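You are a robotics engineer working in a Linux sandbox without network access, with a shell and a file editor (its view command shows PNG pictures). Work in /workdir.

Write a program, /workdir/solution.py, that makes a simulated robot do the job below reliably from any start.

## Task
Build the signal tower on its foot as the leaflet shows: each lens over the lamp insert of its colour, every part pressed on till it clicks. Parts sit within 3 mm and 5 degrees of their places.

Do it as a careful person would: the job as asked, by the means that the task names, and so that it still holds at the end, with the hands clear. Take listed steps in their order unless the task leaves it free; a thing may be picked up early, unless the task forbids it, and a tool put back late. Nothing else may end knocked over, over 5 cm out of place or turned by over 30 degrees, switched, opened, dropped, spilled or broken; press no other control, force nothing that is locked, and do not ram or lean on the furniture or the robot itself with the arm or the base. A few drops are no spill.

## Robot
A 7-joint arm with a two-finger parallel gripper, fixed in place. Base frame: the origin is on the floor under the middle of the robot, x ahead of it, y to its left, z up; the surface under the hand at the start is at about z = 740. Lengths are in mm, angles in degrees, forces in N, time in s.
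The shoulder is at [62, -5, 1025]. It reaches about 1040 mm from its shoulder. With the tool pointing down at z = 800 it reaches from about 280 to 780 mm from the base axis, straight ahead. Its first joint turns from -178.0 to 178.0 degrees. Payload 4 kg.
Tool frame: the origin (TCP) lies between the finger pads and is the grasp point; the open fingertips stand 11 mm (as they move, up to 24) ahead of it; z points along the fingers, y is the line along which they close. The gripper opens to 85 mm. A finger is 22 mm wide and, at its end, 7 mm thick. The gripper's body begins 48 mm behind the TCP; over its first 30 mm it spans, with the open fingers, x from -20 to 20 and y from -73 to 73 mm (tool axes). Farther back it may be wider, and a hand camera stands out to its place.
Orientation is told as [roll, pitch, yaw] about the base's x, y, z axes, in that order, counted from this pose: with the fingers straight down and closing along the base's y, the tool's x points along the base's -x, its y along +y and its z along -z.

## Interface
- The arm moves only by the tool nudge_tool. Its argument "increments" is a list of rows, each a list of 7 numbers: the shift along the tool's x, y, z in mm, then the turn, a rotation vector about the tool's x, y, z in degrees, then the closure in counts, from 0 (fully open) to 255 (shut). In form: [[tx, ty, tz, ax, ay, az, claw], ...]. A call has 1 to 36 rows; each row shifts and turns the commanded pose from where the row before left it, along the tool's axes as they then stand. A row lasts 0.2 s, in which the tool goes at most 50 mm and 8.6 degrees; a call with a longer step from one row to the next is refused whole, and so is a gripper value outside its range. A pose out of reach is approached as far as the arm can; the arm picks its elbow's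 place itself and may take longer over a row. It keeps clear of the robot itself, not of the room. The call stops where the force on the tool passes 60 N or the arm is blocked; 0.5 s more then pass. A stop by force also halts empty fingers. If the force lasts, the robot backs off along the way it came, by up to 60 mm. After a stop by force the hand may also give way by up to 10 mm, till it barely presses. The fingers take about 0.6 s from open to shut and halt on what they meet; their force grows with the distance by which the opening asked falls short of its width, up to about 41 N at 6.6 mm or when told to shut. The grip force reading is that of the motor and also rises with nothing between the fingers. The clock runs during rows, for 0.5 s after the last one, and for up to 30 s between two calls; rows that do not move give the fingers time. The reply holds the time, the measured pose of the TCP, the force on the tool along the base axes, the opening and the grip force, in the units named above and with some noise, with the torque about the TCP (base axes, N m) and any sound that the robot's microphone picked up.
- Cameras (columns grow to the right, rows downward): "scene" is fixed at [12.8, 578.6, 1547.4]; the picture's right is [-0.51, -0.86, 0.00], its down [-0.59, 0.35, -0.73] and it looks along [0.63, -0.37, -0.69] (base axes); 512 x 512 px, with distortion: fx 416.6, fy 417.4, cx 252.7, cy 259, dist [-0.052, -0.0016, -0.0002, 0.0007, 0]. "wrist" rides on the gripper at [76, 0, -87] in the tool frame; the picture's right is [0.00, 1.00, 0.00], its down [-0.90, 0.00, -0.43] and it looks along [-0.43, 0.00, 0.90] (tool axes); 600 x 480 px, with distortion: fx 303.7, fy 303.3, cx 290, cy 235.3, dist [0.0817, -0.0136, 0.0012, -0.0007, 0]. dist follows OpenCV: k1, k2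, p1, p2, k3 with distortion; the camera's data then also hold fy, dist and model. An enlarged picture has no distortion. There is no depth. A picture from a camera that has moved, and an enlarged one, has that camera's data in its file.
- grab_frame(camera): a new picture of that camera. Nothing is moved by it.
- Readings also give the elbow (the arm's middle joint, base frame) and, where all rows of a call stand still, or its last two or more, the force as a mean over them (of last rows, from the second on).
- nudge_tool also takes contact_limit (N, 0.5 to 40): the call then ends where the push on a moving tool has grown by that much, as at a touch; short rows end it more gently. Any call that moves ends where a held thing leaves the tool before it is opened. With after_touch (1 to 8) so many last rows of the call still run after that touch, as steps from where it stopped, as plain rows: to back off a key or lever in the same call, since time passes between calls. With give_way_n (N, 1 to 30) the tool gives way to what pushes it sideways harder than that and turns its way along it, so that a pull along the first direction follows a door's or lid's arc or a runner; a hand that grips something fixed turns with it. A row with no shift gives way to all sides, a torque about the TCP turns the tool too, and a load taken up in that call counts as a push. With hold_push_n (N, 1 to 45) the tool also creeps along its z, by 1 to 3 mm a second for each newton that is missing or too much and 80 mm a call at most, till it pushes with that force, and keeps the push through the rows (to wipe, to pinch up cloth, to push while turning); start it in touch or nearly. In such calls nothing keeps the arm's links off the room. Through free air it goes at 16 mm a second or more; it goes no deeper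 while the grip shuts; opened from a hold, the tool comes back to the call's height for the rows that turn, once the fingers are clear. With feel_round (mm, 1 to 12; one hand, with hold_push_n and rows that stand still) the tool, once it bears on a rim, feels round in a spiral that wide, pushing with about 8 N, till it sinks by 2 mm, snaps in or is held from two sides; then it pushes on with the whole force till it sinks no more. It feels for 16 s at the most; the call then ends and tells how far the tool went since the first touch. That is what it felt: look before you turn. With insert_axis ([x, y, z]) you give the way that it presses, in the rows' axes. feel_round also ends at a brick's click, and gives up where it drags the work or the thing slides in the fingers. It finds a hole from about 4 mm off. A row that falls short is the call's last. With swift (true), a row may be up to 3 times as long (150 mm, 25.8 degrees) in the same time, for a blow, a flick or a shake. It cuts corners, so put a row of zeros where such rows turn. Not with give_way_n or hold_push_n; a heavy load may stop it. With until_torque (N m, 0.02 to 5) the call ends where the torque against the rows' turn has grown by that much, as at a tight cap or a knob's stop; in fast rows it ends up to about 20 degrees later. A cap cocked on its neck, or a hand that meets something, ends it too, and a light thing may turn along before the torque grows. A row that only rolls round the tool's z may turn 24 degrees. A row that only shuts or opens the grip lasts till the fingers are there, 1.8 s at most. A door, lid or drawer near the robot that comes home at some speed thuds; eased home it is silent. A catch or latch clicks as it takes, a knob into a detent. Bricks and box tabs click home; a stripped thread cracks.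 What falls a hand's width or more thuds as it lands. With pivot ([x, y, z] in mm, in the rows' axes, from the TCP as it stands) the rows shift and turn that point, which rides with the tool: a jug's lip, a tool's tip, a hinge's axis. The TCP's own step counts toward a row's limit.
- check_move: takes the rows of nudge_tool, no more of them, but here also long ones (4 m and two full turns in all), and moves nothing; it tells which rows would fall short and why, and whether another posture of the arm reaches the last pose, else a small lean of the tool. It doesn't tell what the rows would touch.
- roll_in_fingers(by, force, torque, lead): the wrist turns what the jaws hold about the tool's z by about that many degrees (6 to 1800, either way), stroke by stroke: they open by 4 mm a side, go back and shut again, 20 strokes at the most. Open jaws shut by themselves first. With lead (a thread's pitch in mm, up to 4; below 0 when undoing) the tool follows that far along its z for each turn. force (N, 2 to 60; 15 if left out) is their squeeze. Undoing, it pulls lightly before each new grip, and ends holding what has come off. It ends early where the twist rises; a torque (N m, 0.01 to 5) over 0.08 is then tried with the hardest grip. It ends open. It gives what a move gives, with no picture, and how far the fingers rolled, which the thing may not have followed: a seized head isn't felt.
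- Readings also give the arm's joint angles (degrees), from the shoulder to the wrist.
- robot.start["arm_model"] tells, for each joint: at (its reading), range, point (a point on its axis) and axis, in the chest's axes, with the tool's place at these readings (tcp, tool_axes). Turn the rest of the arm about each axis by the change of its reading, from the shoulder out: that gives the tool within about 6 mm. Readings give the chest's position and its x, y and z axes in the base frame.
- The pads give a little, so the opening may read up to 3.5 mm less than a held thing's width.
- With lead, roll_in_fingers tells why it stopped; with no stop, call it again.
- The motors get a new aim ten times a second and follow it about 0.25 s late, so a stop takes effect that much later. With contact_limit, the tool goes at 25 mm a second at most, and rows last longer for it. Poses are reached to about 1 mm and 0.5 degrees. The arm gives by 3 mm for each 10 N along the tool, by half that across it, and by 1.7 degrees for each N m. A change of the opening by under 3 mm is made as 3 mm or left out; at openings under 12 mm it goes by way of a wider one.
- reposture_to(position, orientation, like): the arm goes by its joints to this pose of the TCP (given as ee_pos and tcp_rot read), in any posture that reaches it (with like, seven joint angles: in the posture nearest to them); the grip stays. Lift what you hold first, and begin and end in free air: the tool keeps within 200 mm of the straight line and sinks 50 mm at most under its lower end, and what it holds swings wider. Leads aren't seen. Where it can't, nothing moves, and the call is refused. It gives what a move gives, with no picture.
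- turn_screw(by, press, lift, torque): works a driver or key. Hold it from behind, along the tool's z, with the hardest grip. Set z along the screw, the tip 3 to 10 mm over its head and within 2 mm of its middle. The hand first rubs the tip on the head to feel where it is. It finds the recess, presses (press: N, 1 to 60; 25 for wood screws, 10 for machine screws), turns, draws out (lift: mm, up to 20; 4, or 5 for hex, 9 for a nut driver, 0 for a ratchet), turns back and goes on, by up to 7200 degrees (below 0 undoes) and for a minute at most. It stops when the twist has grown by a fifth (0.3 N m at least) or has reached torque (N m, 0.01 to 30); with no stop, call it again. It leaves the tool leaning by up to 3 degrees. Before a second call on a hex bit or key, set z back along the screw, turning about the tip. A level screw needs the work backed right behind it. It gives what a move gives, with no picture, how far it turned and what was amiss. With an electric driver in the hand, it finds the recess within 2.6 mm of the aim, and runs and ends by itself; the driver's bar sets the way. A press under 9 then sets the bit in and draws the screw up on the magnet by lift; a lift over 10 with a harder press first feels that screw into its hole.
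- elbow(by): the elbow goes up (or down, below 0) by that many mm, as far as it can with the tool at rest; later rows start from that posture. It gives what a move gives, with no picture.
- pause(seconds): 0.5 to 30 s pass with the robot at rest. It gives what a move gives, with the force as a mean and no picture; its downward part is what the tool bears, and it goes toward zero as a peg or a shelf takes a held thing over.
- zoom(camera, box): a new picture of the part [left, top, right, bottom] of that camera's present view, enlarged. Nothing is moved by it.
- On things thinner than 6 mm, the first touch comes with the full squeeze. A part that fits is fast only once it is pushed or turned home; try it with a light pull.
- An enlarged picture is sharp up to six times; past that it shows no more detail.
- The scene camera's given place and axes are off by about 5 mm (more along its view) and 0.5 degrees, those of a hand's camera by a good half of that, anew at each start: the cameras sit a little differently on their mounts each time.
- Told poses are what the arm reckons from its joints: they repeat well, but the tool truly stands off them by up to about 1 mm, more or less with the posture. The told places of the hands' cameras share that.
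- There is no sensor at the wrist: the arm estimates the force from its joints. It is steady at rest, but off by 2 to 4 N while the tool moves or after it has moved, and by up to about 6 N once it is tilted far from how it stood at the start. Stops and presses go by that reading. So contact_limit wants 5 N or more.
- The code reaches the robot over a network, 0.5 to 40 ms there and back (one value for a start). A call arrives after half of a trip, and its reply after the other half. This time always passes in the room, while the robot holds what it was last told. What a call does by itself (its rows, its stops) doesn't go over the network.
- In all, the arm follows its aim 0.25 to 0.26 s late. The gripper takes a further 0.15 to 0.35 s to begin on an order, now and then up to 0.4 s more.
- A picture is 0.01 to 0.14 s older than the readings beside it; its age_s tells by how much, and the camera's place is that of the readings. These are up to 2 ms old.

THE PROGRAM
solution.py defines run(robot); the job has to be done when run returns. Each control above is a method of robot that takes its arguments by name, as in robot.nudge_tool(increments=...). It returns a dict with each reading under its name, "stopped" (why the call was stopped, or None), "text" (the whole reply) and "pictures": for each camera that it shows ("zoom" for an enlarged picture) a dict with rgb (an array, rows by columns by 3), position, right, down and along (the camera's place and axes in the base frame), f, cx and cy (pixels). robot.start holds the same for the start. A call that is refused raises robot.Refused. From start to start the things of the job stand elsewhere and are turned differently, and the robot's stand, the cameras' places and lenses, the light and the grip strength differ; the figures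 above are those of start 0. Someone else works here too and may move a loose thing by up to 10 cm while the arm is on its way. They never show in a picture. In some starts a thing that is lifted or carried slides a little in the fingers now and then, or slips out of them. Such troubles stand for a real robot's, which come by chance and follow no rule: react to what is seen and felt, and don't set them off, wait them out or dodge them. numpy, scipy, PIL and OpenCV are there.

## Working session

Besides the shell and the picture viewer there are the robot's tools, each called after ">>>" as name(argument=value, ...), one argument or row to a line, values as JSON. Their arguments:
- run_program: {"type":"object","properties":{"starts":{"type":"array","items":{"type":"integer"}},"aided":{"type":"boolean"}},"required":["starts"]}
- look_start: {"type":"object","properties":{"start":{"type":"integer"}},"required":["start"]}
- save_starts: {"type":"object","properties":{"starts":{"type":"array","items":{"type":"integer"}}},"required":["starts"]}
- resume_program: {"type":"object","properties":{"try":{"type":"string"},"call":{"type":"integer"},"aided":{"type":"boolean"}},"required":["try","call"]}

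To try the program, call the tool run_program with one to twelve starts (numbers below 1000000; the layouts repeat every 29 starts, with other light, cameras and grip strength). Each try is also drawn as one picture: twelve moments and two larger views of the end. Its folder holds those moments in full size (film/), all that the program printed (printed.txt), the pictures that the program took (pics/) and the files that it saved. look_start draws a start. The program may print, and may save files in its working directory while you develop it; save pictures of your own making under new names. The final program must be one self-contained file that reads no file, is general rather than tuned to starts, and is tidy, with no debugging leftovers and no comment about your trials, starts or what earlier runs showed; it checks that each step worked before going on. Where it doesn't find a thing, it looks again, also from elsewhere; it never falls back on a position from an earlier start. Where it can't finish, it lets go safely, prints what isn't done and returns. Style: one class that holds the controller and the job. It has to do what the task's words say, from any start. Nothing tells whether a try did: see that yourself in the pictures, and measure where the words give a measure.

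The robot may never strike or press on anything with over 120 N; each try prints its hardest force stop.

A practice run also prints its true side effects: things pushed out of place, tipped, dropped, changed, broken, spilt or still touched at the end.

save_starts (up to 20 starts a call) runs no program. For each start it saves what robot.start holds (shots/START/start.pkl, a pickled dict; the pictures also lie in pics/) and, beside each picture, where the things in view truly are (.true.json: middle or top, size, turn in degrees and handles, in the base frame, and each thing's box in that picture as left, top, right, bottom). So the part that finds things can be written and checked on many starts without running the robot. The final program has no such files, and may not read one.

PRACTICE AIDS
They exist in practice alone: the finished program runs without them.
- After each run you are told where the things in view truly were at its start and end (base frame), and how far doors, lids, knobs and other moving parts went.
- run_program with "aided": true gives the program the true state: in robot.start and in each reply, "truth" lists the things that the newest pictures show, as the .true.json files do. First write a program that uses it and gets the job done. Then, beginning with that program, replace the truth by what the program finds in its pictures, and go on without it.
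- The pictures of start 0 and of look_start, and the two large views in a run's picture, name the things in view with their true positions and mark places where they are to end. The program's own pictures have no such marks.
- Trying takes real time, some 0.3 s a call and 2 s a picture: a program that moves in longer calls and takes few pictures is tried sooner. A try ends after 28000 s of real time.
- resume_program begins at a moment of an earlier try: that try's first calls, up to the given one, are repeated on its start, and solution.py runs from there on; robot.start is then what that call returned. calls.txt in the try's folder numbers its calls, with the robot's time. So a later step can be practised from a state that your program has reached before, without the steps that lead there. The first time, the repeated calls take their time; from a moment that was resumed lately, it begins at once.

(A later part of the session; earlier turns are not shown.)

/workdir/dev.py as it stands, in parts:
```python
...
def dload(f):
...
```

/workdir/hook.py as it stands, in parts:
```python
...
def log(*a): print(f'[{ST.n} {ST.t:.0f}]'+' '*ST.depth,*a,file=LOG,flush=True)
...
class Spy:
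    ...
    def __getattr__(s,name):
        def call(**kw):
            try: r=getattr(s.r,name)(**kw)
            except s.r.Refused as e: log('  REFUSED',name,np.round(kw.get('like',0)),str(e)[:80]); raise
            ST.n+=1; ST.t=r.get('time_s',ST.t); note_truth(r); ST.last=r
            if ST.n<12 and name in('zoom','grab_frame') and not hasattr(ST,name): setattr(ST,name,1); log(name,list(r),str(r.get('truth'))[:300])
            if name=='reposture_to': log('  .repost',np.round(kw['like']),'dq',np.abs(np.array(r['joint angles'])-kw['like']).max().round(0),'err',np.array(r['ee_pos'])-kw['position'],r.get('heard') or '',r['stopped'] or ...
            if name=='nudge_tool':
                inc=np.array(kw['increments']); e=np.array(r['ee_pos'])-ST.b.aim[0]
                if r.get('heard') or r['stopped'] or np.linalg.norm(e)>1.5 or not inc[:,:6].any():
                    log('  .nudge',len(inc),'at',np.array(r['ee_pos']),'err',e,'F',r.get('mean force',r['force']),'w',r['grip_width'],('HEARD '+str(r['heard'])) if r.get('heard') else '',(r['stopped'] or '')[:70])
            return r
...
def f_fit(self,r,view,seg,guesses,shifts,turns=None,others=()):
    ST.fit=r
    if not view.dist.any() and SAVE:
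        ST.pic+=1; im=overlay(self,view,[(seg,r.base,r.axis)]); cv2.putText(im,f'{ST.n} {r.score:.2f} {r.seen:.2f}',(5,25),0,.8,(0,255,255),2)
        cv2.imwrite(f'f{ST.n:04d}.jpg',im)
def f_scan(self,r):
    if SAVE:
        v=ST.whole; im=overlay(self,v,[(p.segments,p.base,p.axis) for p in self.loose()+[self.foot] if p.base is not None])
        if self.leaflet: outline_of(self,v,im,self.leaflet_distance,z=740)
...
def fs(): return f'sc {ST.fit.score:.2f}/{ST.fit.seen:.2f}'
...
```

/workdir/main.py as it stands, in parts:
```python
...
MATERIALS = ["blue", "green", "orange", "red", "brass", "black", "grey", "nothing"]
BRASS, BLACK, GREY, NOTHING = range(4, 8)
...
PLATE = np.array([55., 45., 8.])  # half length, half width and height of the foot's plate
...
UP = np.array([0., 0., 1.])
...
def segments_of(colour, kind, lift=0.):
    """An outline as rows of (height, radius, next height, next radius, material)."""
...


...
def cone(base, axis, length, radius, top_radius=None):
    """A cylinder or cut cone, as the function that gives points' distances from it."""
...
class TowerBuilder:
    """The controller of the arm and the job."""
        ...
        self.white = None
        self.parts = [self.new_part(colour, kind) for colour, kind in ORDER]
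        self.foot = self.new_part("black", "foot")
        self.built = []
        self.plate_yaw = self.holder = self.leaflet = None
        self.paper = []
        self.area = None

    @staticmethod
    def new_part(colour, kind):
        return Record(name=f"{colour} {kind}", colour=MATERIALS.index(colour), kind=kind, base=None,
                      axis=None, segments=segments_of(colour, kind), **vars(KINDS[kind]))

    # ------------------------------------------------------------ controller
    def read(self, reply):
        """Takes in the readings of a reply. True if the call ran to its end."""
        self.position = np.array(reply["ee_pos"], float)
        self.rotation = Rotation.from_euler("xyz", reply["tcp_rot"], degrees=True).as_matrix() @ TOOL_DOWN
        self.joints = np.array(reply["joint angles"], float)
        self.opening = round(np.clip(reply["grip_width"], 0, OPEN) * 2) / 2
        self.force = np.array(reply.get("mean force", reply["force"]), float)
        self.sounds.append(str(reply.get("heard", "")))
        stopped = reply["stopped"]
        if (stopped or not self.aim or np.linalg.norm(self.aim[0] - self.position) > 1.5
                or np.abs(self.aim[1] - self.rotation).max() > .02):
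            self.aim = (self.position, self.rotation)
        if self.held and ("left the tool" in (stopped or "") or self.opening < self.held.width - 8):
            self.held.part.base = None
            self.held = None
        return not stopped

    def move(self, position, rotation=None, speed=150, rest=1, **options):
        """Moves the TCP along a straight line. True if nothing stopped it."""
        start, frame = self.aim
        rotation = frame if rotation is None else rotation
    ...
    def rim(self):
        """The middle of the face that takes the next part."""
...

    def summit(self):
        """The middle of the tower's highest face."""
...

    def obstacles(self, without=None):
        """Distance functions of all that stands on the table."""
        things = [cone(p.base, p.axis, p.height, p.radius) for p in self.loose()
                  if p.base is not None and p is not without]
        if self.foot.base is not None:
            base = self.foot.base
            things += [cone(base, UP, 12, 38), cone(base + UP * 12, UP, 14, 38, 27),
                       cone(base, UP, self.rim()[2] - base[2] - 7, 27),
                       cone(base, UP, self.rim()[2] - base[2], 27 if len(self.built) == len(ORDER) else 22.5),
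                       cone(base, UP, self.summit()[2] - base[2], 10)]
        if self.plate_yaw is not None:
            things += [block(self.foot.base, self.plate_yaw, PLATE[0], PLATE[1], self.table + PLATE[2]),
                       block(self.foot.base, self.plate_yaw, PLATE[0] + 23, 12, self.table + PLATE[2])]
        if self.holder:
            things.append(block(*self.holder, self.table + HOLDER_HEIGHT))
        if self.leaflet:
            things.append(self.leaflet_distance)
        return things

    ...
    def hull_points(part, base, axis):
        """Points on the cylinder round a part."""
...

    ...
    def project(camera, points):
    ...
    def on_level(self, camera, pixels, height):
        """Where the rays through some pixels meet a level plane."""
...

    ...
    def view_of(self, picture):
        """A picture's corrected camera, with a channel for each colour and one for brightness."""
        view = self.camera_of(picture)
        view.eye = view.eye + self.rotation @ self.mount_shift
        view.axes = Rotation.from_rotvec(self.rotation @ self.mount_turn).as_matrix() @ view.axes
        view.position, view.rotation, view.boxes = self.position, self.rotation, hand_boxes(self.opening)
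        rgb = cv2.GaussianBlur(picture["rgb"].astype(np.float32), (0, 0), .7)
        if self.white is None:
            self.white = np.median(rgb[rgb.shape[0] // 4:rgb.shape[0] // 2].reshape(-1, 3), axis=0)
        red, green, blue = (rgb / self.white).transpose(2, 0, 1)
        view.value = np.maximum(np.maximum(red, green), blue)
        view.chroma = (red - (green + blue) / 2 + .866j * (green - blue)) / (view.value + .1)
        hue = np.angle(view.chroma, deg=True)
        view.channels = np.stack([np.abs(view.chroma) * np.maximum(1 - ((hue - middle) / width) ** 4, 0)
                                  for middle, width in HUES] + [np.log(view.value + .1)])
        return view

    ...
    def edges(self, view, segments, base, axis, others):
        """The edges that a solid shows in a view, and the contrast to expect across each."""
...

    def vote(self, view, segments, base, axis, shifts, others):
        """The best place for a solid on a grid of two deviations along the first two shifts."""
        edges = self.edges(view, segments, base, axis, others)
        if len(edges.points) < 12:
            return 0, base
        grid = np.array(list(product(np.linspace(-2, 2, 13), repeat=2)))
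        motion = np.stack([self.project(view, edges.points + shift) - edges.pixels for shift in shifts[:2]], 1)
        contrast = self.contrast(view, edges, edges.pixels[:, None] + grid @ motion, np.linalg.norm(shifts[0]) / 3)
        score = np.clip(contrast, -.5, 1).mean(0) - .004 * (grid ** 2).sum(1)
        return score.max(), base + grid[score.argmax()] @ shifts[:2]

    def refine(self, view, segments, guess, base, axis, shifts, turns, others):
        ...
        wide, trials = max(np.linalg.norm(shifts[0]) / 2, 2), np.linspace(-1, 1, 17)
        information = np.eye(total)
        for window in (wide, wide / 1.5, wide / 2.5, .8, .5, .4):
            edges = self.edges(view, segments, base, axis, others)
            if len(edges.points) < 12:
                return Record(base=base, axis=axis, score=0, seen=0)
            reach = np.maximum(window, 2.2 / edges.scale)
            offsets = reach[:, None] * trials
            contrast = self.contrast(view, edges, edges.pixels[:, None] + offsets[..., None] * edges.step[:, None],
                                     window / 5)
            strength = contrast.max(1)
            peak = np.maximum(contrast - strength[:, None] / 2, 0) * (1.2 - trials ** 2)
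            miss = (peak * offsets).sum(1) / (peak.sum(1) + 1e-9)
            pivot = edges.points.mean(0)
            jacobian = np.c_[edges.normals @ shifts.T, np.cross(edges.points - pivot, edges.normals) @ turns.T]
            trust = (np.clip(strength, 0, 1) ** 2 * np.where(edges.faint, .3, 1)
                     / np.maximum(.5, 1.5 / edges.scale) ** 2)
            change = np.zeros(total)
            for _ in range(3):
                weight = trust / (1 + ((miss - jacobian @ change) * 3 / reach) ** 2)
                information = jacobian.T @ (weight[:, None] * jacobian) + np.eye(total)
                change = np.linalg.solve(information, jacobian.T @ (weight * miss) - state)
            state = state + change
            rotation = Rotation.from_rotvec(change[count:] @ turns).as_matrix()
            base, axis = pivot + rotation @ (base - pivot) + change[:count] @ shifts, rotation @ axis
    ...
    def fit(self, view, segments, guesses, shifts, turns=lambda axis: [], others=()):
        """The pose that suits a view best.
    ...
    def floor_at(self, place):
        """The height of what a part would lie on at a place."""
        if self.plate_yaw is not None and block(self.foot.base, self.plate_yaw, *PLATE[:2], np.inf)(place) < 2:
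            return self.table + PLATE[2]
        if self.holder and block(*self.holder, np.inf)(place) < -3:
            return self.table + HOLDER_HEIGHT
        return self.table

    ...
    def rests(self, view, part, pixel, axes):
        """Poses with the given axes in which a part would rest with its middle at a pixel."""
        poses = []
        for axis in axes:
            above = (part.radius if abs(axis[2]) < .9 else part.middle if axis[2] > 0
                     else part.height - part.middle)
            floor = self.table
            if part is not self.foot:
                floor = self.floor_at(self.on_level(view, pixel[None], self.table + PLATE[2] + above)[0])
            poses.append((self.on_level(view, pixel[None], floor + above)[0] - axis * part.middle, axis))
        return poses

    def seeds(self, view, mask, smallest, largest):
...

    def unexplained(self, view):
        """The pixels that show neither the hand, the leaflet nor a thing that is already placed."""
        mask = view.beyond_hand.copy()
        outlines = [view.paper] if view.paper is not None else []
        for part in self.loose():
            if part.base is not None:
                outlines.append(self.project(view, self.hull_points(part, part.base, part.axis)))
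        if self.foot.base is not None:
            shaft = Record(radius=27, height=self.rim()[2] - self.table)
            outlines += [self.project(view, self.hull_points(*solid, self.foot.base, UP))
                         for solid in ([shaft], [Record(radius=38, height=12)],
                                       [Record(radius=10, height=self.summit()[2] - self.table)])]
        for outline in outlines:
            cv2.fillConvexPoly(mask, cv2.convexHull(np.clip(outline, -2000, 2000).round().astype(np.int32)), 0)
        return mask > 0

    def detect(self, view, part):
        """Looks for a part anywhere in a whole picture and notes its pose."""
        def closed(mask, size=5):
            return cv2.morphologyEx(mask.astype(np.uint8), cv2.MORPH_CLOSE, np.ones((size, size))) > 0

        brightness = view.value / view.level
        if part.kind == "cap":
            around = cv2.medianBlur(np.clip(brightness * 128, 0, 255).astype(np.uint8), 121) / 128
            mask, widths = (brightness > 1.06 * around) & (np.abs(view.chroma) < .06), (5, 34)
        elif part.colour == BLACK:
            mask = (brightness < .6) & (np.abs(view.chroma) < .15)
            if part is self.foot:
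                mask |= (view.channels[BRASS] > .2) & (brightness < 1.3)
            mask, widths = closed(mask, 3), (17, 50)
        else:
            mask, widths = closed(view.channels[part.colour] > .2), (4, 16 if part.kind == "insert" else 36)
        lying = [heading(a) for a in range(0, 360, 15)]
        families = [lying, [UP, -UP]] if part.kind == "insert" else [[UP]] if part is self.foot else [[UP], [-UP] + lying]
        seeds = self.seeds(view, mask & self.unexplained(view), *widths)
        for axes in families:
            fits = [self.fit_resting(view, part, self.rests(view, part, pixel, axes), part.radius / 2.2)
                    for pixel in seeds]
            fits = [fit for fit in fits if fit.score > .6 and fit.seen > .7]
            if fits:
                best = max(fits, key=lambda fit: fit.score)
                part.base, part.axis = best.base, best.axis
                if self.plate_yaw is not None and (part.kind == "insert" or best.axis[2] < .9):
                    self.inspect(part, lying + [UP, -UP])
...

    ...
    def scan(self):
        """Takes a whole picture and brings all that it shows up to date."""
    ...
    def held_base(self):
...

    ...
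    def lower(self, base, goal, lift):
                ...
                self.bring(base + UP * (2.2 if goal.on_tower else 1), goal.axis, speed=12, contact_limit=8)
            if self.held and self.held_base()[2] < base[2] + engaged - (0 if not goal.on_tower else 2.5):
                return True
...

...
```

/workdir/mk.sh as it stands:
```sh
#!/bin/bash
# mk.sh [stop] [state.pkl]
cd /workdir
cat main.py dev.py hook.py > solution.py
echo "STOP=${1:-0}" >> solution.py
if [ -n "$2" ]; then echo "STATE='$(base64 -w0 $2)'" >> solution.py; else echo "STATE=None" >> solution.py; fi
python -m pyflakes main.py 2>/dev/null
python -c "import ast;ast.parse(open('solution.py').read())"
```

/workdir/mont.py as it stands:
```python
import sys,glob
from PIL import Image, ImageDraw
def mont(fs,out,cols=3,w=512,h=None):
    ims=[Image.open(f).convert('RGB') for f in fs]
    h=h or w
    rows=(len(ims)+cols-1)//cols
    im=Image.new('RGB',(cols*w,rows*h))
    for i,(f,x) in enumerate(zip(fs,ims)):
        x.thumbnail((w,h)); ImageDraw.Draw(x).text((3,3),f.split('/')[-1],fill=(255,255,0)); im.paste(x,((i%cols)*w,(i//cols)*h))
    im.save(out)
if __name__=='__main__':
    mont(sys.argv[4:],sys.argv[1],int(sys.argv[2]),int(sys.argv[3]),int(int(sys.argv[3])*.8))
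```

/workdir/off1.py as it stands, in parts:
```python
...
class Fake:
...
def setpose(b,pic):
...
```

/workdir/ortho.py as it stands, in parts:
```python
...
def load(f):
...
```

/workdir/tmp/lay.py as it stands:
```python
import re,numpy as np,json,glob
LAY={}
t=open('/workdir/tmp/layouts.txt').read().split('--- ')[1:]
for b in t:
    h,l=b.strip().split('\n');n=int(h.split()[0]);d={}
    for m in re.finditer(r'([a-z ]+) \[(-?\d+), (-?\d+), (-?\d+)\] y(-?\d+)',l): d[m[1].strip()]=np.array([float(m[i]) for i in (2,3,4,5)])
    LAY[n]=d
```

View /workdir/tmp/m1.png

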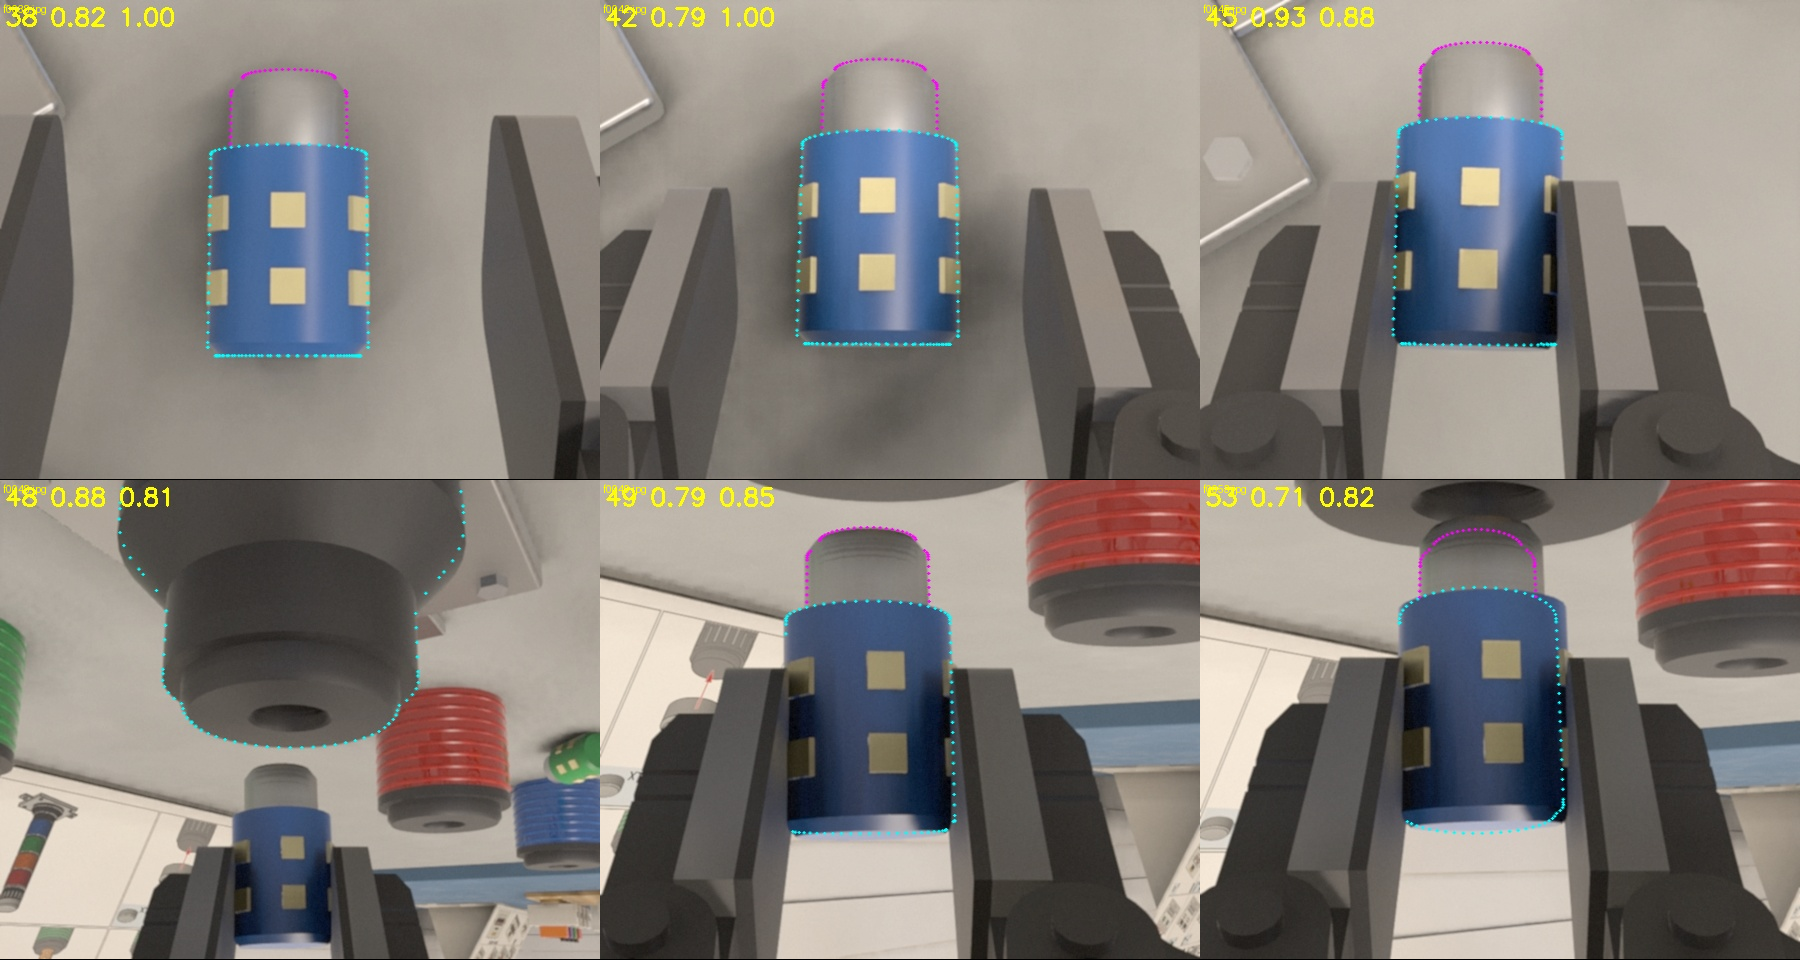

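```bash
cd /workdir && ls runs/020_start2/pics | head -12; ls runs/020_start2/pics | wc -l; head -12 runs/020_start2/calls.txt | cut -c1-200; cat runs/020_start2/pics/*4_zoom.json | head -c 600; df -h /workdir | tail -1; du -sh runs
```

```text
000_scene.json
000_scene.png
000_wrist.json
000_wrist.png
003_wrist.json
003_wrist.png
005_wrist.json
005_wrist.png
008_wrist.json
008_wrist.png
011_zoom.json
011_zoom.png
86
1 7.5 s reposture_to
2 7.5 s grab_frame
3 10.4 s reposture_to
4 10.4 s grab_frame
5 15.0 s reposture_to
6 15.0 s grab_frame
7 20.1 s reposture_to
8 20.1 s zoom
9 22.7 s reposture_to
10 22.7 s zoom
11 29.7 s reposture_to
12 29.7 s zoom
{"position": [597.5, 27.1, 945.4], "right": [0.9965, -0.0836, -0.001], "down": [-0.075, -0.8999, 0.4296], "along": [-0.0369, -0.4281, -0.903], "f": 637.8, "cx": 299.0, "cy": 277.6, "age_s": 0.089}/dev/vda        252G  1.7G   80G   3% /
215M	runs
```

```bash
cd /workdir && python - <<'EOF'
s=open('main.py').read()
old=s[s.index("    @staticmethod\n    def contrast("):s.index("    def vote(")]
new='''    @staticmethod
    def across(image, edges, pixels, gap, *layer):
        """A picture's values a gap to either side of edges that lie at pixels (edge, trial, 2)."""
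        half = (edges.step * np.maximum(gap, 1 / edges.scale)[:, None])[:, None]
        return [map_coordinates(image, [*layer, p[..., 1], p[..., 0]], order=1, mode="nearest")
                for p in (pixels - half, pixels + half)]

    def contrast(self, view, edges, pixels, gap):
        """The contrast between materials across edges, as a share of the expected one."""
        layer = np.broadcast_to(edges.channel[:, None], pixels.shape[:2])
        a, b = self.across(view.channels, edges, pixels, np.maximum(gap, 1.4 / edges.scale), layer)
        contrast = (a - b) * edges.gain[:, None]
        return np.where(edges.faint[:, None], np.abs(contrast), contrast)

    def sharpness(self, view, edges, pixels, gap):
        """The step in colour across edges."""
        return np.linalg.norm([np.subtract(*self.across(plane, edges, pixels, gap)) for plane in view.planes], axis=0)

'''
s=s.replace(old,new)
old=s[s.index("            contrast = self.contrast(view, edges, edges.pixels[:, None] + offsets"):s.index("            miss = (peak")]
new='''            pixels = edges.pixels[:, None] + offsets[..., None] * edges.step[:, None]
            response = (self.sharpness(view, edges, pixels, reach / 8)
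                        * np.clip(2 * self.contrast(view, edges, pixels, max(window / 3, .6)), 0, 1))
            strength = response.max(1) / .08
            peak = np.maximum(response - .6 * response.max(1)[:, None], 0) ** 2 * (1.1 - trials ** 2)
'''
s=s.replace(old,new)
s=s.replace("(peak.sum(1) + 1e-9)","(peak.sum(1) + 1e-12)")
s=s.replace("/ np.maximum(.5, 1.5 / edges.scale) ** 2)","/ np.maximum(window / 2, 1.5 / edges.scale) ** 2)")
s=s.replace('''        red, green, blue = (rgb / self.white).transpose(2, 0, 1)
''','''        red, green, blue = view.planes = np.ascontiguousarray((rgb / self.white).transpose(2, 0, 1), np.float32)
''')
s=s.replace('''        view.channels = np.stack([np.abs(view.chroma) * np.maximum(1 - ((hue - middle) / width) ** 4, 0)
''','''        strength = np.minimum(np.abs(view.chroma), .35)
        view.channels = np.stack([strength * np.maximum(1 - ((hue - middle) / width) ** 4, 0)
''')
# resting on the tower
s=s.replace('''        """The height of what a part would lie on at a place."""
''','''        """The height of what a part would lie on below a place."""
        if self.plate_yaw is not None and cone(self.rim() - UP * 5, UP, 60, 27)(place) < 0:
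            return self.rim()[2]
''')
old=s[s.index("            floor = self.table\n            if part is not self.foot:"):s.index("        return poses\n")]
new='''            floors = [self.table]
            if self.plate_yaw is not None:
                floors = {self.floor_at(self.on_level(view, pixel[None], level + above)[0])
                          for level in (self.table + PLATE[2], self.rim()[2])}
            poses += [(self.on_level(view, pixel[None], floor + above)[0] - axis * part.middle, axis)
                      for floor in floors]
'''
s=s.replace(old,new)
s=s.replace("def unexplained(self, view):","def unexplained(self, view, wanted):").replace("self.unexplained(view)","self.unexplained(view, part)")
s=s.replace('''        if self.foot.base is not None:
            shaft =''','''        if self.foot.base is not None and wanted.colour == BLACK:
            shaft =''')
s=s.replace('''            outlines += [self.project(view, self.hull_points(*solid, self.foot.base, UP))
                         for solid in ([shaft], [Record(radius=38, height=12)],
                                       [Record(radius=10, height=self.summit()[2] - self.table)])]
''','''            outlines += [self.project(view, self.hull_points(solid, self.foot.base, UP))
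                         for solid in (shaft, Record(radius=38, height=12))]
''')
s=s.replace("self.held_base()[2] < base[2] + engaged - (0 if not goal.on_tower else 2.5):","self.held_base()[2] < base[2] + 4.5:")
open('main.py','w').write(s)
s=open('hook.py').read()
s=s.replace("ST.n+=1; ST.t=","ST.k=getattr(ST,'k',0)+(name in('zoom','grab_frame')); ST.n+=1; ST.t=")
s=s.replace('''        cv2.imwrite(f'f{ST.n:04d}.jpg',im)
''','''        cv2.imwrite(f'f{ST.n:04d}.jpg',im)
        import sys; fr=sys._getframe(2); tag=fr.f_code.co_name if fr.f_code.co_name!='fit_resting' else 'inspect'
        with open('fits.pkl','ab') as fh: pickle.dump(dict(k=ST.k,n=ST.n,tag=tag,state={k:getattr(self,k) for k in('position','rotation','opening','mount_shift','mount_turn','white','joints')},seg=seg,guesses=guesses,shifts=shifts,turns=[(turns or (lambda a:[]))(a) for b,a in guesses],others=others,result=r,truth=ST.last.get('truth')),fh)
''')
s=s.replace("            if ST.n<12 and name in('zoom','grab_frame') and not hasattr(ST,name): setattr(ST,name,1); log(name,list(r),str(r.get('truth'))[:300])\n","")
open('hook.py','w').write(s)
EOF
cat > tmp/t_paper.py <<'EOF'
exec(open('off1.py').read().split("if __name__")[0])
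n=2;r=Fake(n);b=TowerBuilder(r);ims=[]
for f in sorted(glob.glob('runs/020_start2/pics/*wrist.png'))[1:4]:
    r.pic=dload(f);setpose(b,r.pic);b.scan();v=b.view_of(r.pic)
    warmth = cv2.GaussianBlur((v.chroma * np.exp(-.7j)).real, (0, 0), 2)
    ims.append(np.vstack([np.clip((v.value-.8)*400,0,255),np.clip(warmth*2000+60,0,255)]).astype(np.uint8))
cv2.imwrite('tmp/m1.png',cv2.resize(np.hstack(ims),None,fx=.7,fy=.7))
EOF
python tmp/t_paper.py; ./mk.sh 0
```

```text
(no output)
```

View /workdir/tmp/m1.png

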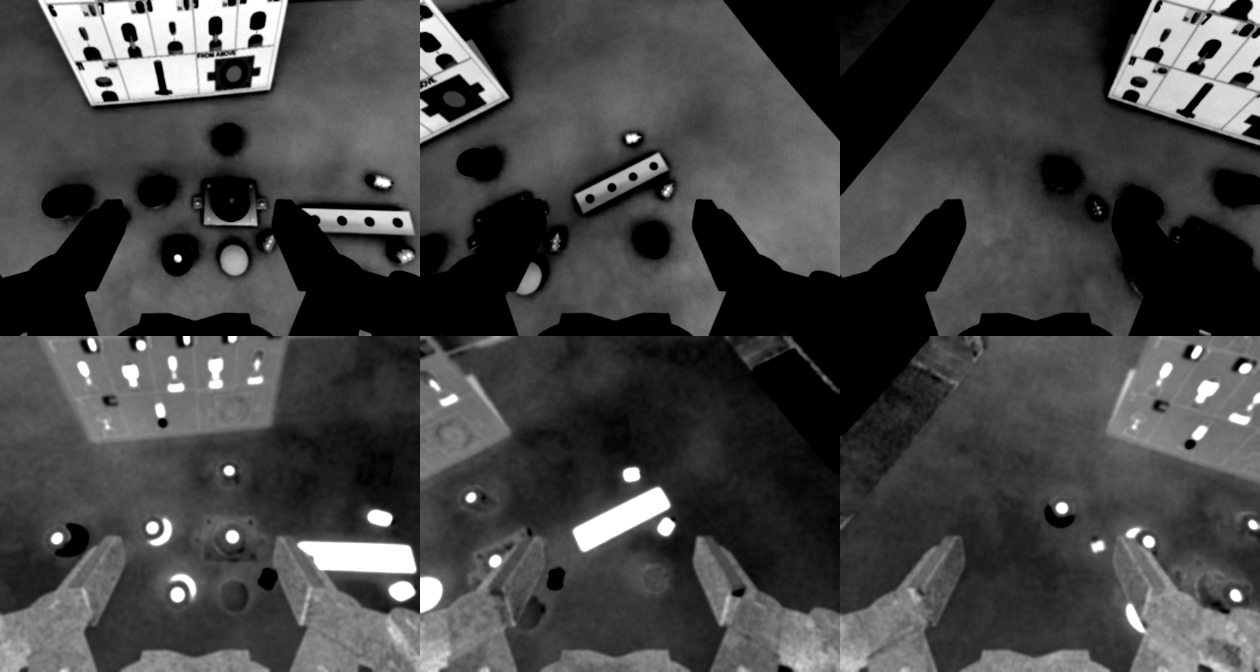

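>>> run_program(
  starts=[2],
  aided=true,
)

```text
start 2: the program ran to its end; ended at 526 s after 378 calls; force stops 0; side effects: none; picture: runs/021_start2/film.png
truly, at the start (base frame, mm): blue lamp insert middle [518.0, -123.0, 750.0], turned -31.0 degrees; blue tower lens middle [585.0, 275.0, 765.0], turned -80.0 degrees; green lamp insert middle [561.0, 178.0, 750.0], turned 45.0 degrees; green tower lens middle [726.0, -47.0, 765.0], turned -137.0 degrees; orange lamp insert middle [638.0, -358.0, 750.0], turned -107.0 degrees; orange tower lens middle [488.0, 50.0, 765.0], turned 87.0 degrees; red lamp insert middle [504.0, -367.0, 750.0], turned -63.0 degrees; red tower lens middle [605.0, 104.0, 765.0], turned 88.0 degrees; black tower buzzer middle [428.0, -290.0, 758.0], turned -100.0 degrees; grey tower cap middle [484.0, -54.0, 749.0], turned 74.0 degrees; insert holder middle [560.0, -290.0, 748.0], turned -90.0 degrees
truly, at the end (base frame, mm): blue tower lens middle [590.0, -50.0, 811.0], turned -105.0 degrees; green tower lens middle [590.0, -50.0, 854.0], turned -136.0 degrees; orange tower lens middle [590.0, -50.0, 897.0], turned 87.0 degrees; red tower lens middle [590.0, -50.0, 940.0], turned 73.0 degrees; black tower buzzer middle [590.0, -50.0, 977.0], turned -54.0 degrees; grey tower cap middle [484.0, -54.0, 749.0], turned 74.0 degrees
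Stopped: the grey cap did not click home. Not mounted: grey cap.
time 525.8 calls 376 cpu 58
```

```bash
cd /workdir && tail -n +41 runs/021_start2/log.txt | grep -v "repost\|scan ->" | cut -c1-170 | head -75
```

```text
[33 66]  pick blue insert
[34 68]     .nudge 1 at [ 457.3 -107.5 1082.4] err [-0.2  0.   0.5] F [0.48, 2.27, 0.24] w 36.4  
[37 74]   inspect -> blue insert sc 0.78/1.00 [ 532.5 -132.8  750.6] [-0.86, 0.52, 0.02] TERR [-0.4 -0.8  1. ] 
[39 77]   inspect -> blue insert sc 0.77/1.00 [ 532.  -132.4  750.4] [-0.85, 0.52, 0.03] TERR [-0.9 -0.4  0.9] 
[41 78]   inspect -> blue insert sc 0.76/1.00 [ 532.  -132.4  750.4] [-0.86, 0.52, 0.02] TERR [-1.  -0.4  0.8] 
[42 80]     .nudge 1 at [ 501.2 -113.4  768.2] err [ 0.1  0.3 -0. ] F [1.43, 1.62, 1.17] w 20.0  
[44 82]   measure_held -> sc 0.84/0.90 base [17.4 -0.  36.5] lean -50.4 y -0.5 TERR [-0.7  0.1  1. ] 
[44 82]  pick -> True 
[44 82]  put 
[47 90]   tower_offset -> sc 0.88/0.81 [ 0.2 -0.2 -0. ] 
[47 90]   lower [590.5 -50.9 784.9] tower True tilt 51 q [-34.  49.  -0.  99. -63.  59. -38.]
[48 90]    measure_held -> sc 0.83/0.88 base [16.3 -0.7 36.1] lean -50.2 y -0.6 TERR [-0.  -0.8  1.8] 
[50 91]    measure_held -> sc 0.83/0.88 base [16.6 -0.6 35.8] lean -50.3 y -0.7 TERR [ 0.8 -1.1  2.2] 
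[52 92]    measure_held -> sc 0.70/0.84 base [17.4 -0.5 35.2] lean -53.7 y -0.6 TERR [ 0.1 -0.9  1.1] 
[54 95]   lower -> True [-0.2 -0.1  1.5] 
[55 96]     .nudge 1 at [580.2 -65.4 821.4] err [-0.5  0.2 -0.3] F [-1.62, 1.15, 0.1] w 30.4  
[56 97]  press blue insert
[60 104]     .nudge 1 at [597.1 -50.5 875.6] err [0.1 0.2 0.3] F [1.85, 1.14, -1.55] w 0.0  
[61 105]   push 27 give [0.19, -0.02, 0.65] F0 [1.3 2.9 0.8] tilt 10
[62 108]      .nudge 10 at [595.9 -51.  843.5] err [ 4.  -0.7 11.5] F [1.05, 2.39, 16.99] w 0.0 HEARD snap 
[63 109]      .nudge 5 at [595.8 -50.8 843.5] err [1.4 0.1 5.2] F [0.9, 1.43, 24.04] w 0.0  
[64 111]      .nudge 4 at [595.7 -50.8 843.5] err [ 0.6 -0.1  2.4] F [0.45, 1.45, 28.36] w 0.0  
[65 113]      .nudge 9 at [597.  -50.2 849.4] err [ -6.    1.2 -19.4] F [0.94, 1.78, -0.9] w 0.0  
[66 114]  press -> True sc 0.69/0.90 [-0.7 -1.1 -1. ] tilt 3.1 
[66 114] fix ===== blue lens
[66 114]  plan_grip -> blue lens pos [587.  275.2 774. ] tilt 0 q [28. 50.  0. 70.  0. 59.  2.] cost 11 open 70 lean 0.0 base [ 0.   0.  32.2] y 0 
[66 114]  pick blue lens
[67 116]     .nudge 1 at [596.9 -49.9 889.1] err [-0.1  0.3 -0.3] F [2.67, 1.9, -0.61] w 70.8  
[70 118]   inspect -> blue lens sc 0.84/1.00 [584.9 273.7 741.2] [0.0, 0.0, 1.0] TERR [-0.1 -1.3  1.2] 
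[72 121]   inspect -> blue lens sc 0.83/0.99 [585. 274. 741.] [0.0, 0.0, 1.0] TERR [ 0. -1.  1.] 
[74 122]   inspect -> blue lens sc 0.82/0.78 [584.8 274.1 741.5] [0.0, 0.0, 1.0] TERR [-0.2 -0.9  1.5] 
[75 124]     .nudge 1 at [585.1 273.8 772.8] err [ 0.1 -0.2 -0.4] F [-0.51, 0.46, 0.08] w 52.8  
[77 126]   measure_held -> sc 0.51/0.95 base [-0.5 -1.1 50.3] lean 2.5 y 2.1 TERR [ 0.5 -0.3  4.6] 
[77 126]  pick -> True 
[77 126]  put 
[82 132]   tower_offset -> sc 0.96/1.00 [ 0. -0.  0.] 
[82 132]   lower [590.3 -50.8 787.9] tower True tilt 4 q [-4. 37.  0. 86.  2. 54.  3.]
[83 132]    measure_held -> sc 0.85/0.96 base [-0.1 -1.7 53.5] lean 1.2 y 2.8 TERR [-0.3 -0.1  0.9] 
[85 133]    measure_held -> sc 0.85/0.97 base [-0.3 -1.5 53.9] lean 1.2 y 2.7 TERR [-0.6 -1.   1.3] 
[87 135]    measure_held -> sc 0.85/0.95 base [ 0.6  0.4 55.3] lean -0.5 y 0.3 TERR [-0.2 -0.8  0.9] 
[89 138]   lower -> True [-0.2 -0.3  2.1] 
[90 139]     .nudge 1 at [590.  -50.5 845.3] err [-0.3 -0.   0.2] F [0.71, 1.04, -0.7] w 64.4  
[91 140]  press blue lens
[94 144]     .nudge 1 at [596.9 -50.9 893.5] err [-0.1 -0.2  0.2] F [1.68, 0.96, 0.61] w 24.4  
[95 145]   push 27 give [0.18, -0.01, 0.65] F0 [0.6 0.5 0.5] tilt 10
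[96 148]      .nudge 10 at [596.1 -50.4 862.5] err [ 3.9 -0.1 12.5] F [-1.03, 0.71, 18.49] w 24.8  
[97 150]      .nudge 5 at [595.9 -50.2 861.5] err [1.2 0.1 4.2] F [-0.58, 0.34, 23.99] w 25.2 HEARD snap 
[98 152]      .nudge 4 at [595.8 -50.4 861.4] err [ 0.5 -0.3  2.2] F [-0.62, 1.16, 24.6] w 23.6  
[99 153]      .nudge 4 at [595.7 -50.4 861.3] err [ 0.4 -0.   1.8] F [-2.14, 1.58, 28.4] w 24.0  
[100 155]      .nudge 9 at [597.8 -50.5 868. ] err [ -5.2   0.5 -20.4] F [1.2, 2.5, -1.9] w 24.8  stopped in row 7: the held thing left the tool; the commanded pose is 
[101 156]  press -> True sc 0.80/1.00 [-0.1 -0.4 -0.1] tilt 1.5 
[101 156] fix ===== green insert
[101 156]  plan_grip -> green insert pos [553.  177.2 772.9] tilt 15 q [28. 40.  0. 95. 21. 43.  2.] cost 200 open 36 lean -90.0 base [24.5  0.  22.5] y -0 
[101 156]  pick green insert
[102 157]     .nudge 1 at [597.7 -50.4 907.9] err [-0.1  0.1 -0.1] F [0.03, 2.38, -0.35] w 36.0  
[105 159]   inspect -> green insert sc 0.81/1.00 [573.7 189.2 750.2] [-0.7, -0.71, -0.02] TERR [ 0.5 -1.3 -0.3] 
[107 163]   inspect -> green insert sc 0.88/1.00 [573.1 189.  750.1] [-0.7, -0.71, -0.02] TERR [-0.1 -1.6 -0.3] 
[109 164]   inspect -> green insert sc 0.86/1.00 [573.1 188.8 750.3] [-0.7, -0.71, -0.02] TERR [-0.2 -1.7 -0.1] 
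[110 165]     .nudge 1 at [551.  175.1 771.5] err [-0.5 -0.1  0.2] F [1.02, 1.36, 1.07] w 19.2  
[112 167]   measure_held -> sc 0.89/0.87 base [24.2  0.6 22.9] lean -90.0 y 0.2 TERR [-0.1 -2.3 -0.6] 
[112 167]  pick -> True 
[112 167]  put 
[115 177]   tower_offset -> sc 0.84/0.53 [-0.3 -1.1 -0. ] 
[115 177]   lower [589.9 -51.9 827.9] tower True tilt 90 q [-45.  68.  -2. 108. -90.  89.  -4.]
[116 177]    measure_held -> sc 0.74/0.73 base [23.3 -1.  25.1] lean -87.6 y -0.7 TERR [ 0.6 -0.3  2.2] 
[118 179]    measure_held -> sc 0.80/0.85 base [23.  -1.2 25. ] lean -87.5 y -1.0 TERR [ 1.  -0.5  2.1] 
[120 180]    measure_held -> sc 0.62/0.61 base [17.8 -0.9 34. ] lean -80.9 y -0.3 TERR [5.7 4.3 6.4] 
[122 182]      .nudge 6 at [567.8 -73.3 864.9] err [ 0.8 -0.8 12.6] F [0.1, 3.1, 1.4] w 19.2  stopped in row 3: the force on the tool changed by as much as was aske
[123 183]   lower -> False [ 0.3 -0.5 19.1] 
[125 190]   lower [615.2 245.7 751.9] tower False tilt 9 q [24. 42.  0. 84.  0. 45. -2.]
[126 190]    measure_held -> sc 0.92/0.86 base [23.6  0.7 25.6] lean -87.3 y 0.2 TERR [-0.7 -1.4 -0.9] 
[128 192]    measure_held -> sc 0.92/0.87 base [23.8  0.5 25.4] lean -87.6 y 0.2 TERR [-0.7 -0.8 -0.3] 
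[130 195]    measure_held -> sc 0.79/0.87 base [23.6  0.4 25.2] lean -87.6 y 0.2 TERR [-0.5 -0.9 -0.6] 
[132 197]   lower -> True [-0.3  0.   0.5] 
[133 198]     .nudge 1 at [592.1 236.9 776.5] err [-0.2  0.1 -0.3] F [0.05, 1.25, 3.16] w 30.4  
```

```bash
cd /workdir && grep -n "HEARD\|REFUSED\|FAILED\|=====" runs/021_start2/log.txt | cut -c1-150; sed -n '/===== grey/,$p' runs/021_start2/log.txt | head -24 | cut -c1-170
```

```text
39:[33 66] fix ===== blue insert
65:[62 108]      .nudge 10 at [595.9 -51.  843.5] err [ 4.  -0.7 11.5] F [1.05, 2.39, 16.99] w 0.0 HEARD snap 
70:[66 114] fix ===== blue lens
96:[97 150]      .nudge 5 at [595.9 -50.2 861.5] err [1.2 0.1 4.2] F [-0.58, 0.34, 23.99] w 25.2 HEARD snap 
101:[101 156] fix ===== green insert
156:[164 242]      .nudge 10 at [595.1 -50.7 886.8] err [ 2.6 -0.3 11.9] F [0.03, 2.16, 16.56] w 0.0 HEARD snap 
161:[168 248] fix ===== green lens
186:[198 282]      .nudge 5 at [595.7 -50.6 904.9] err [0.4 0.1 4.4] F [-1.01, 1.34, 25.41] w 24.8 HEARD snap 
190:[201 288] fix ===== orange insert
215:[230 330]      .nudge 10 at [595.8 -52.9 930.2] err [ 2.9 -0.2 12.4] F [0.02, 2.09, 17.5] w 0.0 HEARD snap 
220:[234 336] fix ===== orange lens
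245:[266 373]      .nudge 10 at [596.  -50.8 948. ] err [ 2.4 -0.3 12.3] F [-0.39, 1.96, 19.23] w 24.0 HEARD snap 
249:[269 377] fix ===== red insert
262:[281 393]     REFUSED reposture_to [-34.  20.   0. 108. -66.  56. -55.] it found no way there; nothing moved
263:[281 393]     REFUSED reposture_to [-29.  30.   1. 114. -63.  15. -14.] it found no way there; nothing moved
278:[301 420]      .nudge 10 at [596.  -50.7 973.3] err [ 2.  -0.2 12.7] F [0.23, 2.24, 19.12] w 0.0 HEARD snap 
282:[304 425] fix ===== red lens
308:[337 464]      .nudge 5 at [596.9 -49.6 991. ] err [0.3 0.8 4.3] F [-0.79, 2.01, 24.5] w 24.4 HEARD snap 
311:[339 468] fix ===== black buzzer
336:[371 503]      .nudge 5 at [ 596.7  -51.1 1021. ] err [-0.4 -0.   4.7] F [-0.42, -0.14, 23.62] w 0.0 HEARD snap 
340:[374 508] fix ===== grey cap
344:[375 510]   travel -> FAILED [484.4 -54.2 824. ] [ -7.  33.   0. 108.   0.  39.  67.] 
348:[375 510]   travel -> FAILED [484.4 -54.2 824. ] [ -7.  33.   0. 108.   0.  39.  67.] 
352:[375 510]   travel -> FAILED [484.4 -54.2 824. ] [ -7.  33.   0. 108.   0.  39.  67.] 
356:[375 510]   travel -> FAILED [484.4 -54.2 824. ] [ -7.  33.   0. 108.   0.  39.  67.] 
360:[375 510]   travel -> FAILED [484.4 -54.2 824. ] [ -7.  33.   0. 108.   0.  39.  67.] 
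364:[375 510]   travel -> FAILED [484.4 -54.2 824. ] [ -7.  33.   0. 108.   0.  39.  67.] 
368:[375 510]   travel -> FAILED [484.4 -54.2 824. ] [ -7.  33.   0. 108.   0.  39.  67.] 
372:[375 510]   travel -> FAILED [484.4 -54.2 824. ] [ -7.  33.   0. 108.   0.  39.  67.] 
376:[375 510]   travel -> FAILED [484.4 -54.2 824. ] [ -7.  33.   0. 108.   0.  39.  67.] 
380:[375 510]   travel -> FAILED [484.4 -54.2 824. ] [ -7.  33.   0. 108.   0.  39.  67.] 
384:[375 510]   travel -> FAILED [484.4 -54.2 824. ] [ -7.  33.   0. 108.   0.  39.  67.] 
388:[375 510]   travel -> FAILED [484.4 -54.2 824. ] [ -7.  33.   0. 108.   0.  39.  67.] 
392:[375 510]   travel -> FAILED [484.4 -54.2 824. ] [ -7.  33.   0. 108.   0.  39.  67.] 
396:[375 510]   travel -> FAILED [484.4 -54.2 824. ] [ -7.  33.   0. 108.   0.  39.  67.] 
[374 508] fix ===== grey cap
[374 508]  plan_grip -> grey cap pos [484.4 -54.2 765. ] tilt 0 q [ -7.  33.   0. 108.   0.  39.  67.] cost 65 open 70 lean 0.0 base [ 0.   0.  23.2] y 0 
[374 508]  pick grey cap
[375 510]     .nudge 1 at [ 597.5  -50.9 1067.2] err [-0.9  0.1  0.3] F [1.41, 1.48, -0.85] w 70.0  
[375 510]   travel -> FAILED [484.4 -54.2 824. ] [ -7.  33.   0. 108.   0.  39.  67.] 
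[375 510]  pick -> False 
[375 510]  plan_grip -> grey cap pos [484.4 -54.2 765. ] tilt 0 q [ -7.  33.   0. 108.   0.  39.  67.] cost 65 open 70 lean 0.0 base [ 0.   0.  23.2] y 0 
[375 510]  pick grey cap
[375 510]   travel -> FAILED [484.4 -54.2 824. ] [ -7.  33.   0. 108.   0.  39.  67.] 
[375 510]  pick -> False 
[375 510]  plan_grip -> grey cap pos [484.4 -54.2 765. ] tilt 0 q [ -7.  33.   0. 108.   0.  39.  67.] cost 65 open 70 lean 0.0 base [ 0.   0.  23.2] y 0 
[375 510]  pick grey cap
[375 510]   travel -> FAILED [484.4 -54.2 824. ] [ -7.  33.   0. 108.   0.  39.  67.] 
[375 510]  pick -> False 
[375 510]  plan_grip -> grey cap pos [484.4 -54.2 765. ] tilt 0 q [ -7.  33.   0. 108.   0.  39.  67.] cost 65 open 70 lean 0.0 base [ 0.   0.  23.2] y 0 
[375 510]  pick grey cap
[375 510]   travel -> FAILED [484.4 -54.2 824. ] [ -7.  33.   0. 108.   0.  39.  67.] 
[375 510]  pick -> False 
[375 510]  plan_grip -> grey cap pos [484.4 -54.2 765. ] tilt 0 q [ -7.  33.   0. 108.   0.  39.  67.] cost 65 open 70 lean 0.0 base [ 0.   0.  23.2] y 0 
[375 510]  pick grey cap
[375 510]   travel -> FAILED [484.4 -54.2 824. ] [ -7.  33.   0. 108.   0.  39.  67.] 
[375 510]  pick -> False 
[375 510]  plan_grip -> grey cap pos [484.4 -54.2 765. ] tilt 0 q [ -7.  33.   0. 108.   0.  39.  67.] cost 65 open 70 lean 0.0 base [ 0.   0.  23.2] y 0 
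[375 510]  pick grey cap
```

```bash
cd /workdir && cat > replay.py <<'EOF'
exec(open('off1.py').read().split("if __name__")[0])
def load_fits(run):
    out=[];fs=sorted((f for f in glob.glob(f'runs/{run}/pics/*.png') if '/000_' not in f and 'scene' not in f),key=lambda f:int(f.split('/')[-1].split('_')[0]))
    with open(f'runs/{run}/fits.pkl','rb') as fh:
        while True:
            try: d=pickle.load(fh)
            except EOFError: break
            d['file']=fs[d['k']-1]; d['run']=run; out.append(d)
    return out
B=TowerBuilder(Fake(2))
def view_for(d):
    vars(B).update(d['state']); return B.view_of(dload(d['file']))
def kind_of(d):
    seg=d['seg']; h=seg[:,[0,2]].max()
    if seg[0,0]>5: return 'foot' if len(seg)<16 else 'tower'
    return {35:'insert',50:'lens',37:'buzzer',19:'cap'}[round(h)]
def seg_for(d):
    k=kind_of(d)
    if k=='tower': return d['seg']
    col=[m for m in d['seg'][:,4].astype(int) if m<4]
    return segments_of(MATERIALS[col[0]] if col else 'grey' if k=='cap' else 'black',k)
def refit(d,v=None,seg=None):
    v=v or view_for(d); ax=np.array([a for b,a in d['guesses']])
    return B.fit(v,seg_for(d) if seg is None else seg,d['guesses'],d['shifts'],lambda a:d['turns'][(ax@a).argmax()],d['others'])
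def truth_of(d,r):
    h=d['seg'][:,[0,2]].max(); c=r.base+r.axis*h/2; k=kind_of(d)
    ts=[np.array(t['centre']) for t in d['truth'] or [] if t['name'].endswith(k)]
    return min((c-t for t in ts),key=np.linalg.norm,default=None)
EOF
python mont.py tmp/m1.png 3 600 runs/021_start2/f00{52,74,77,83,87}.jpg runs/021_start2/f0{115,116,118,120}.jpg
```

```text
(no output)
```

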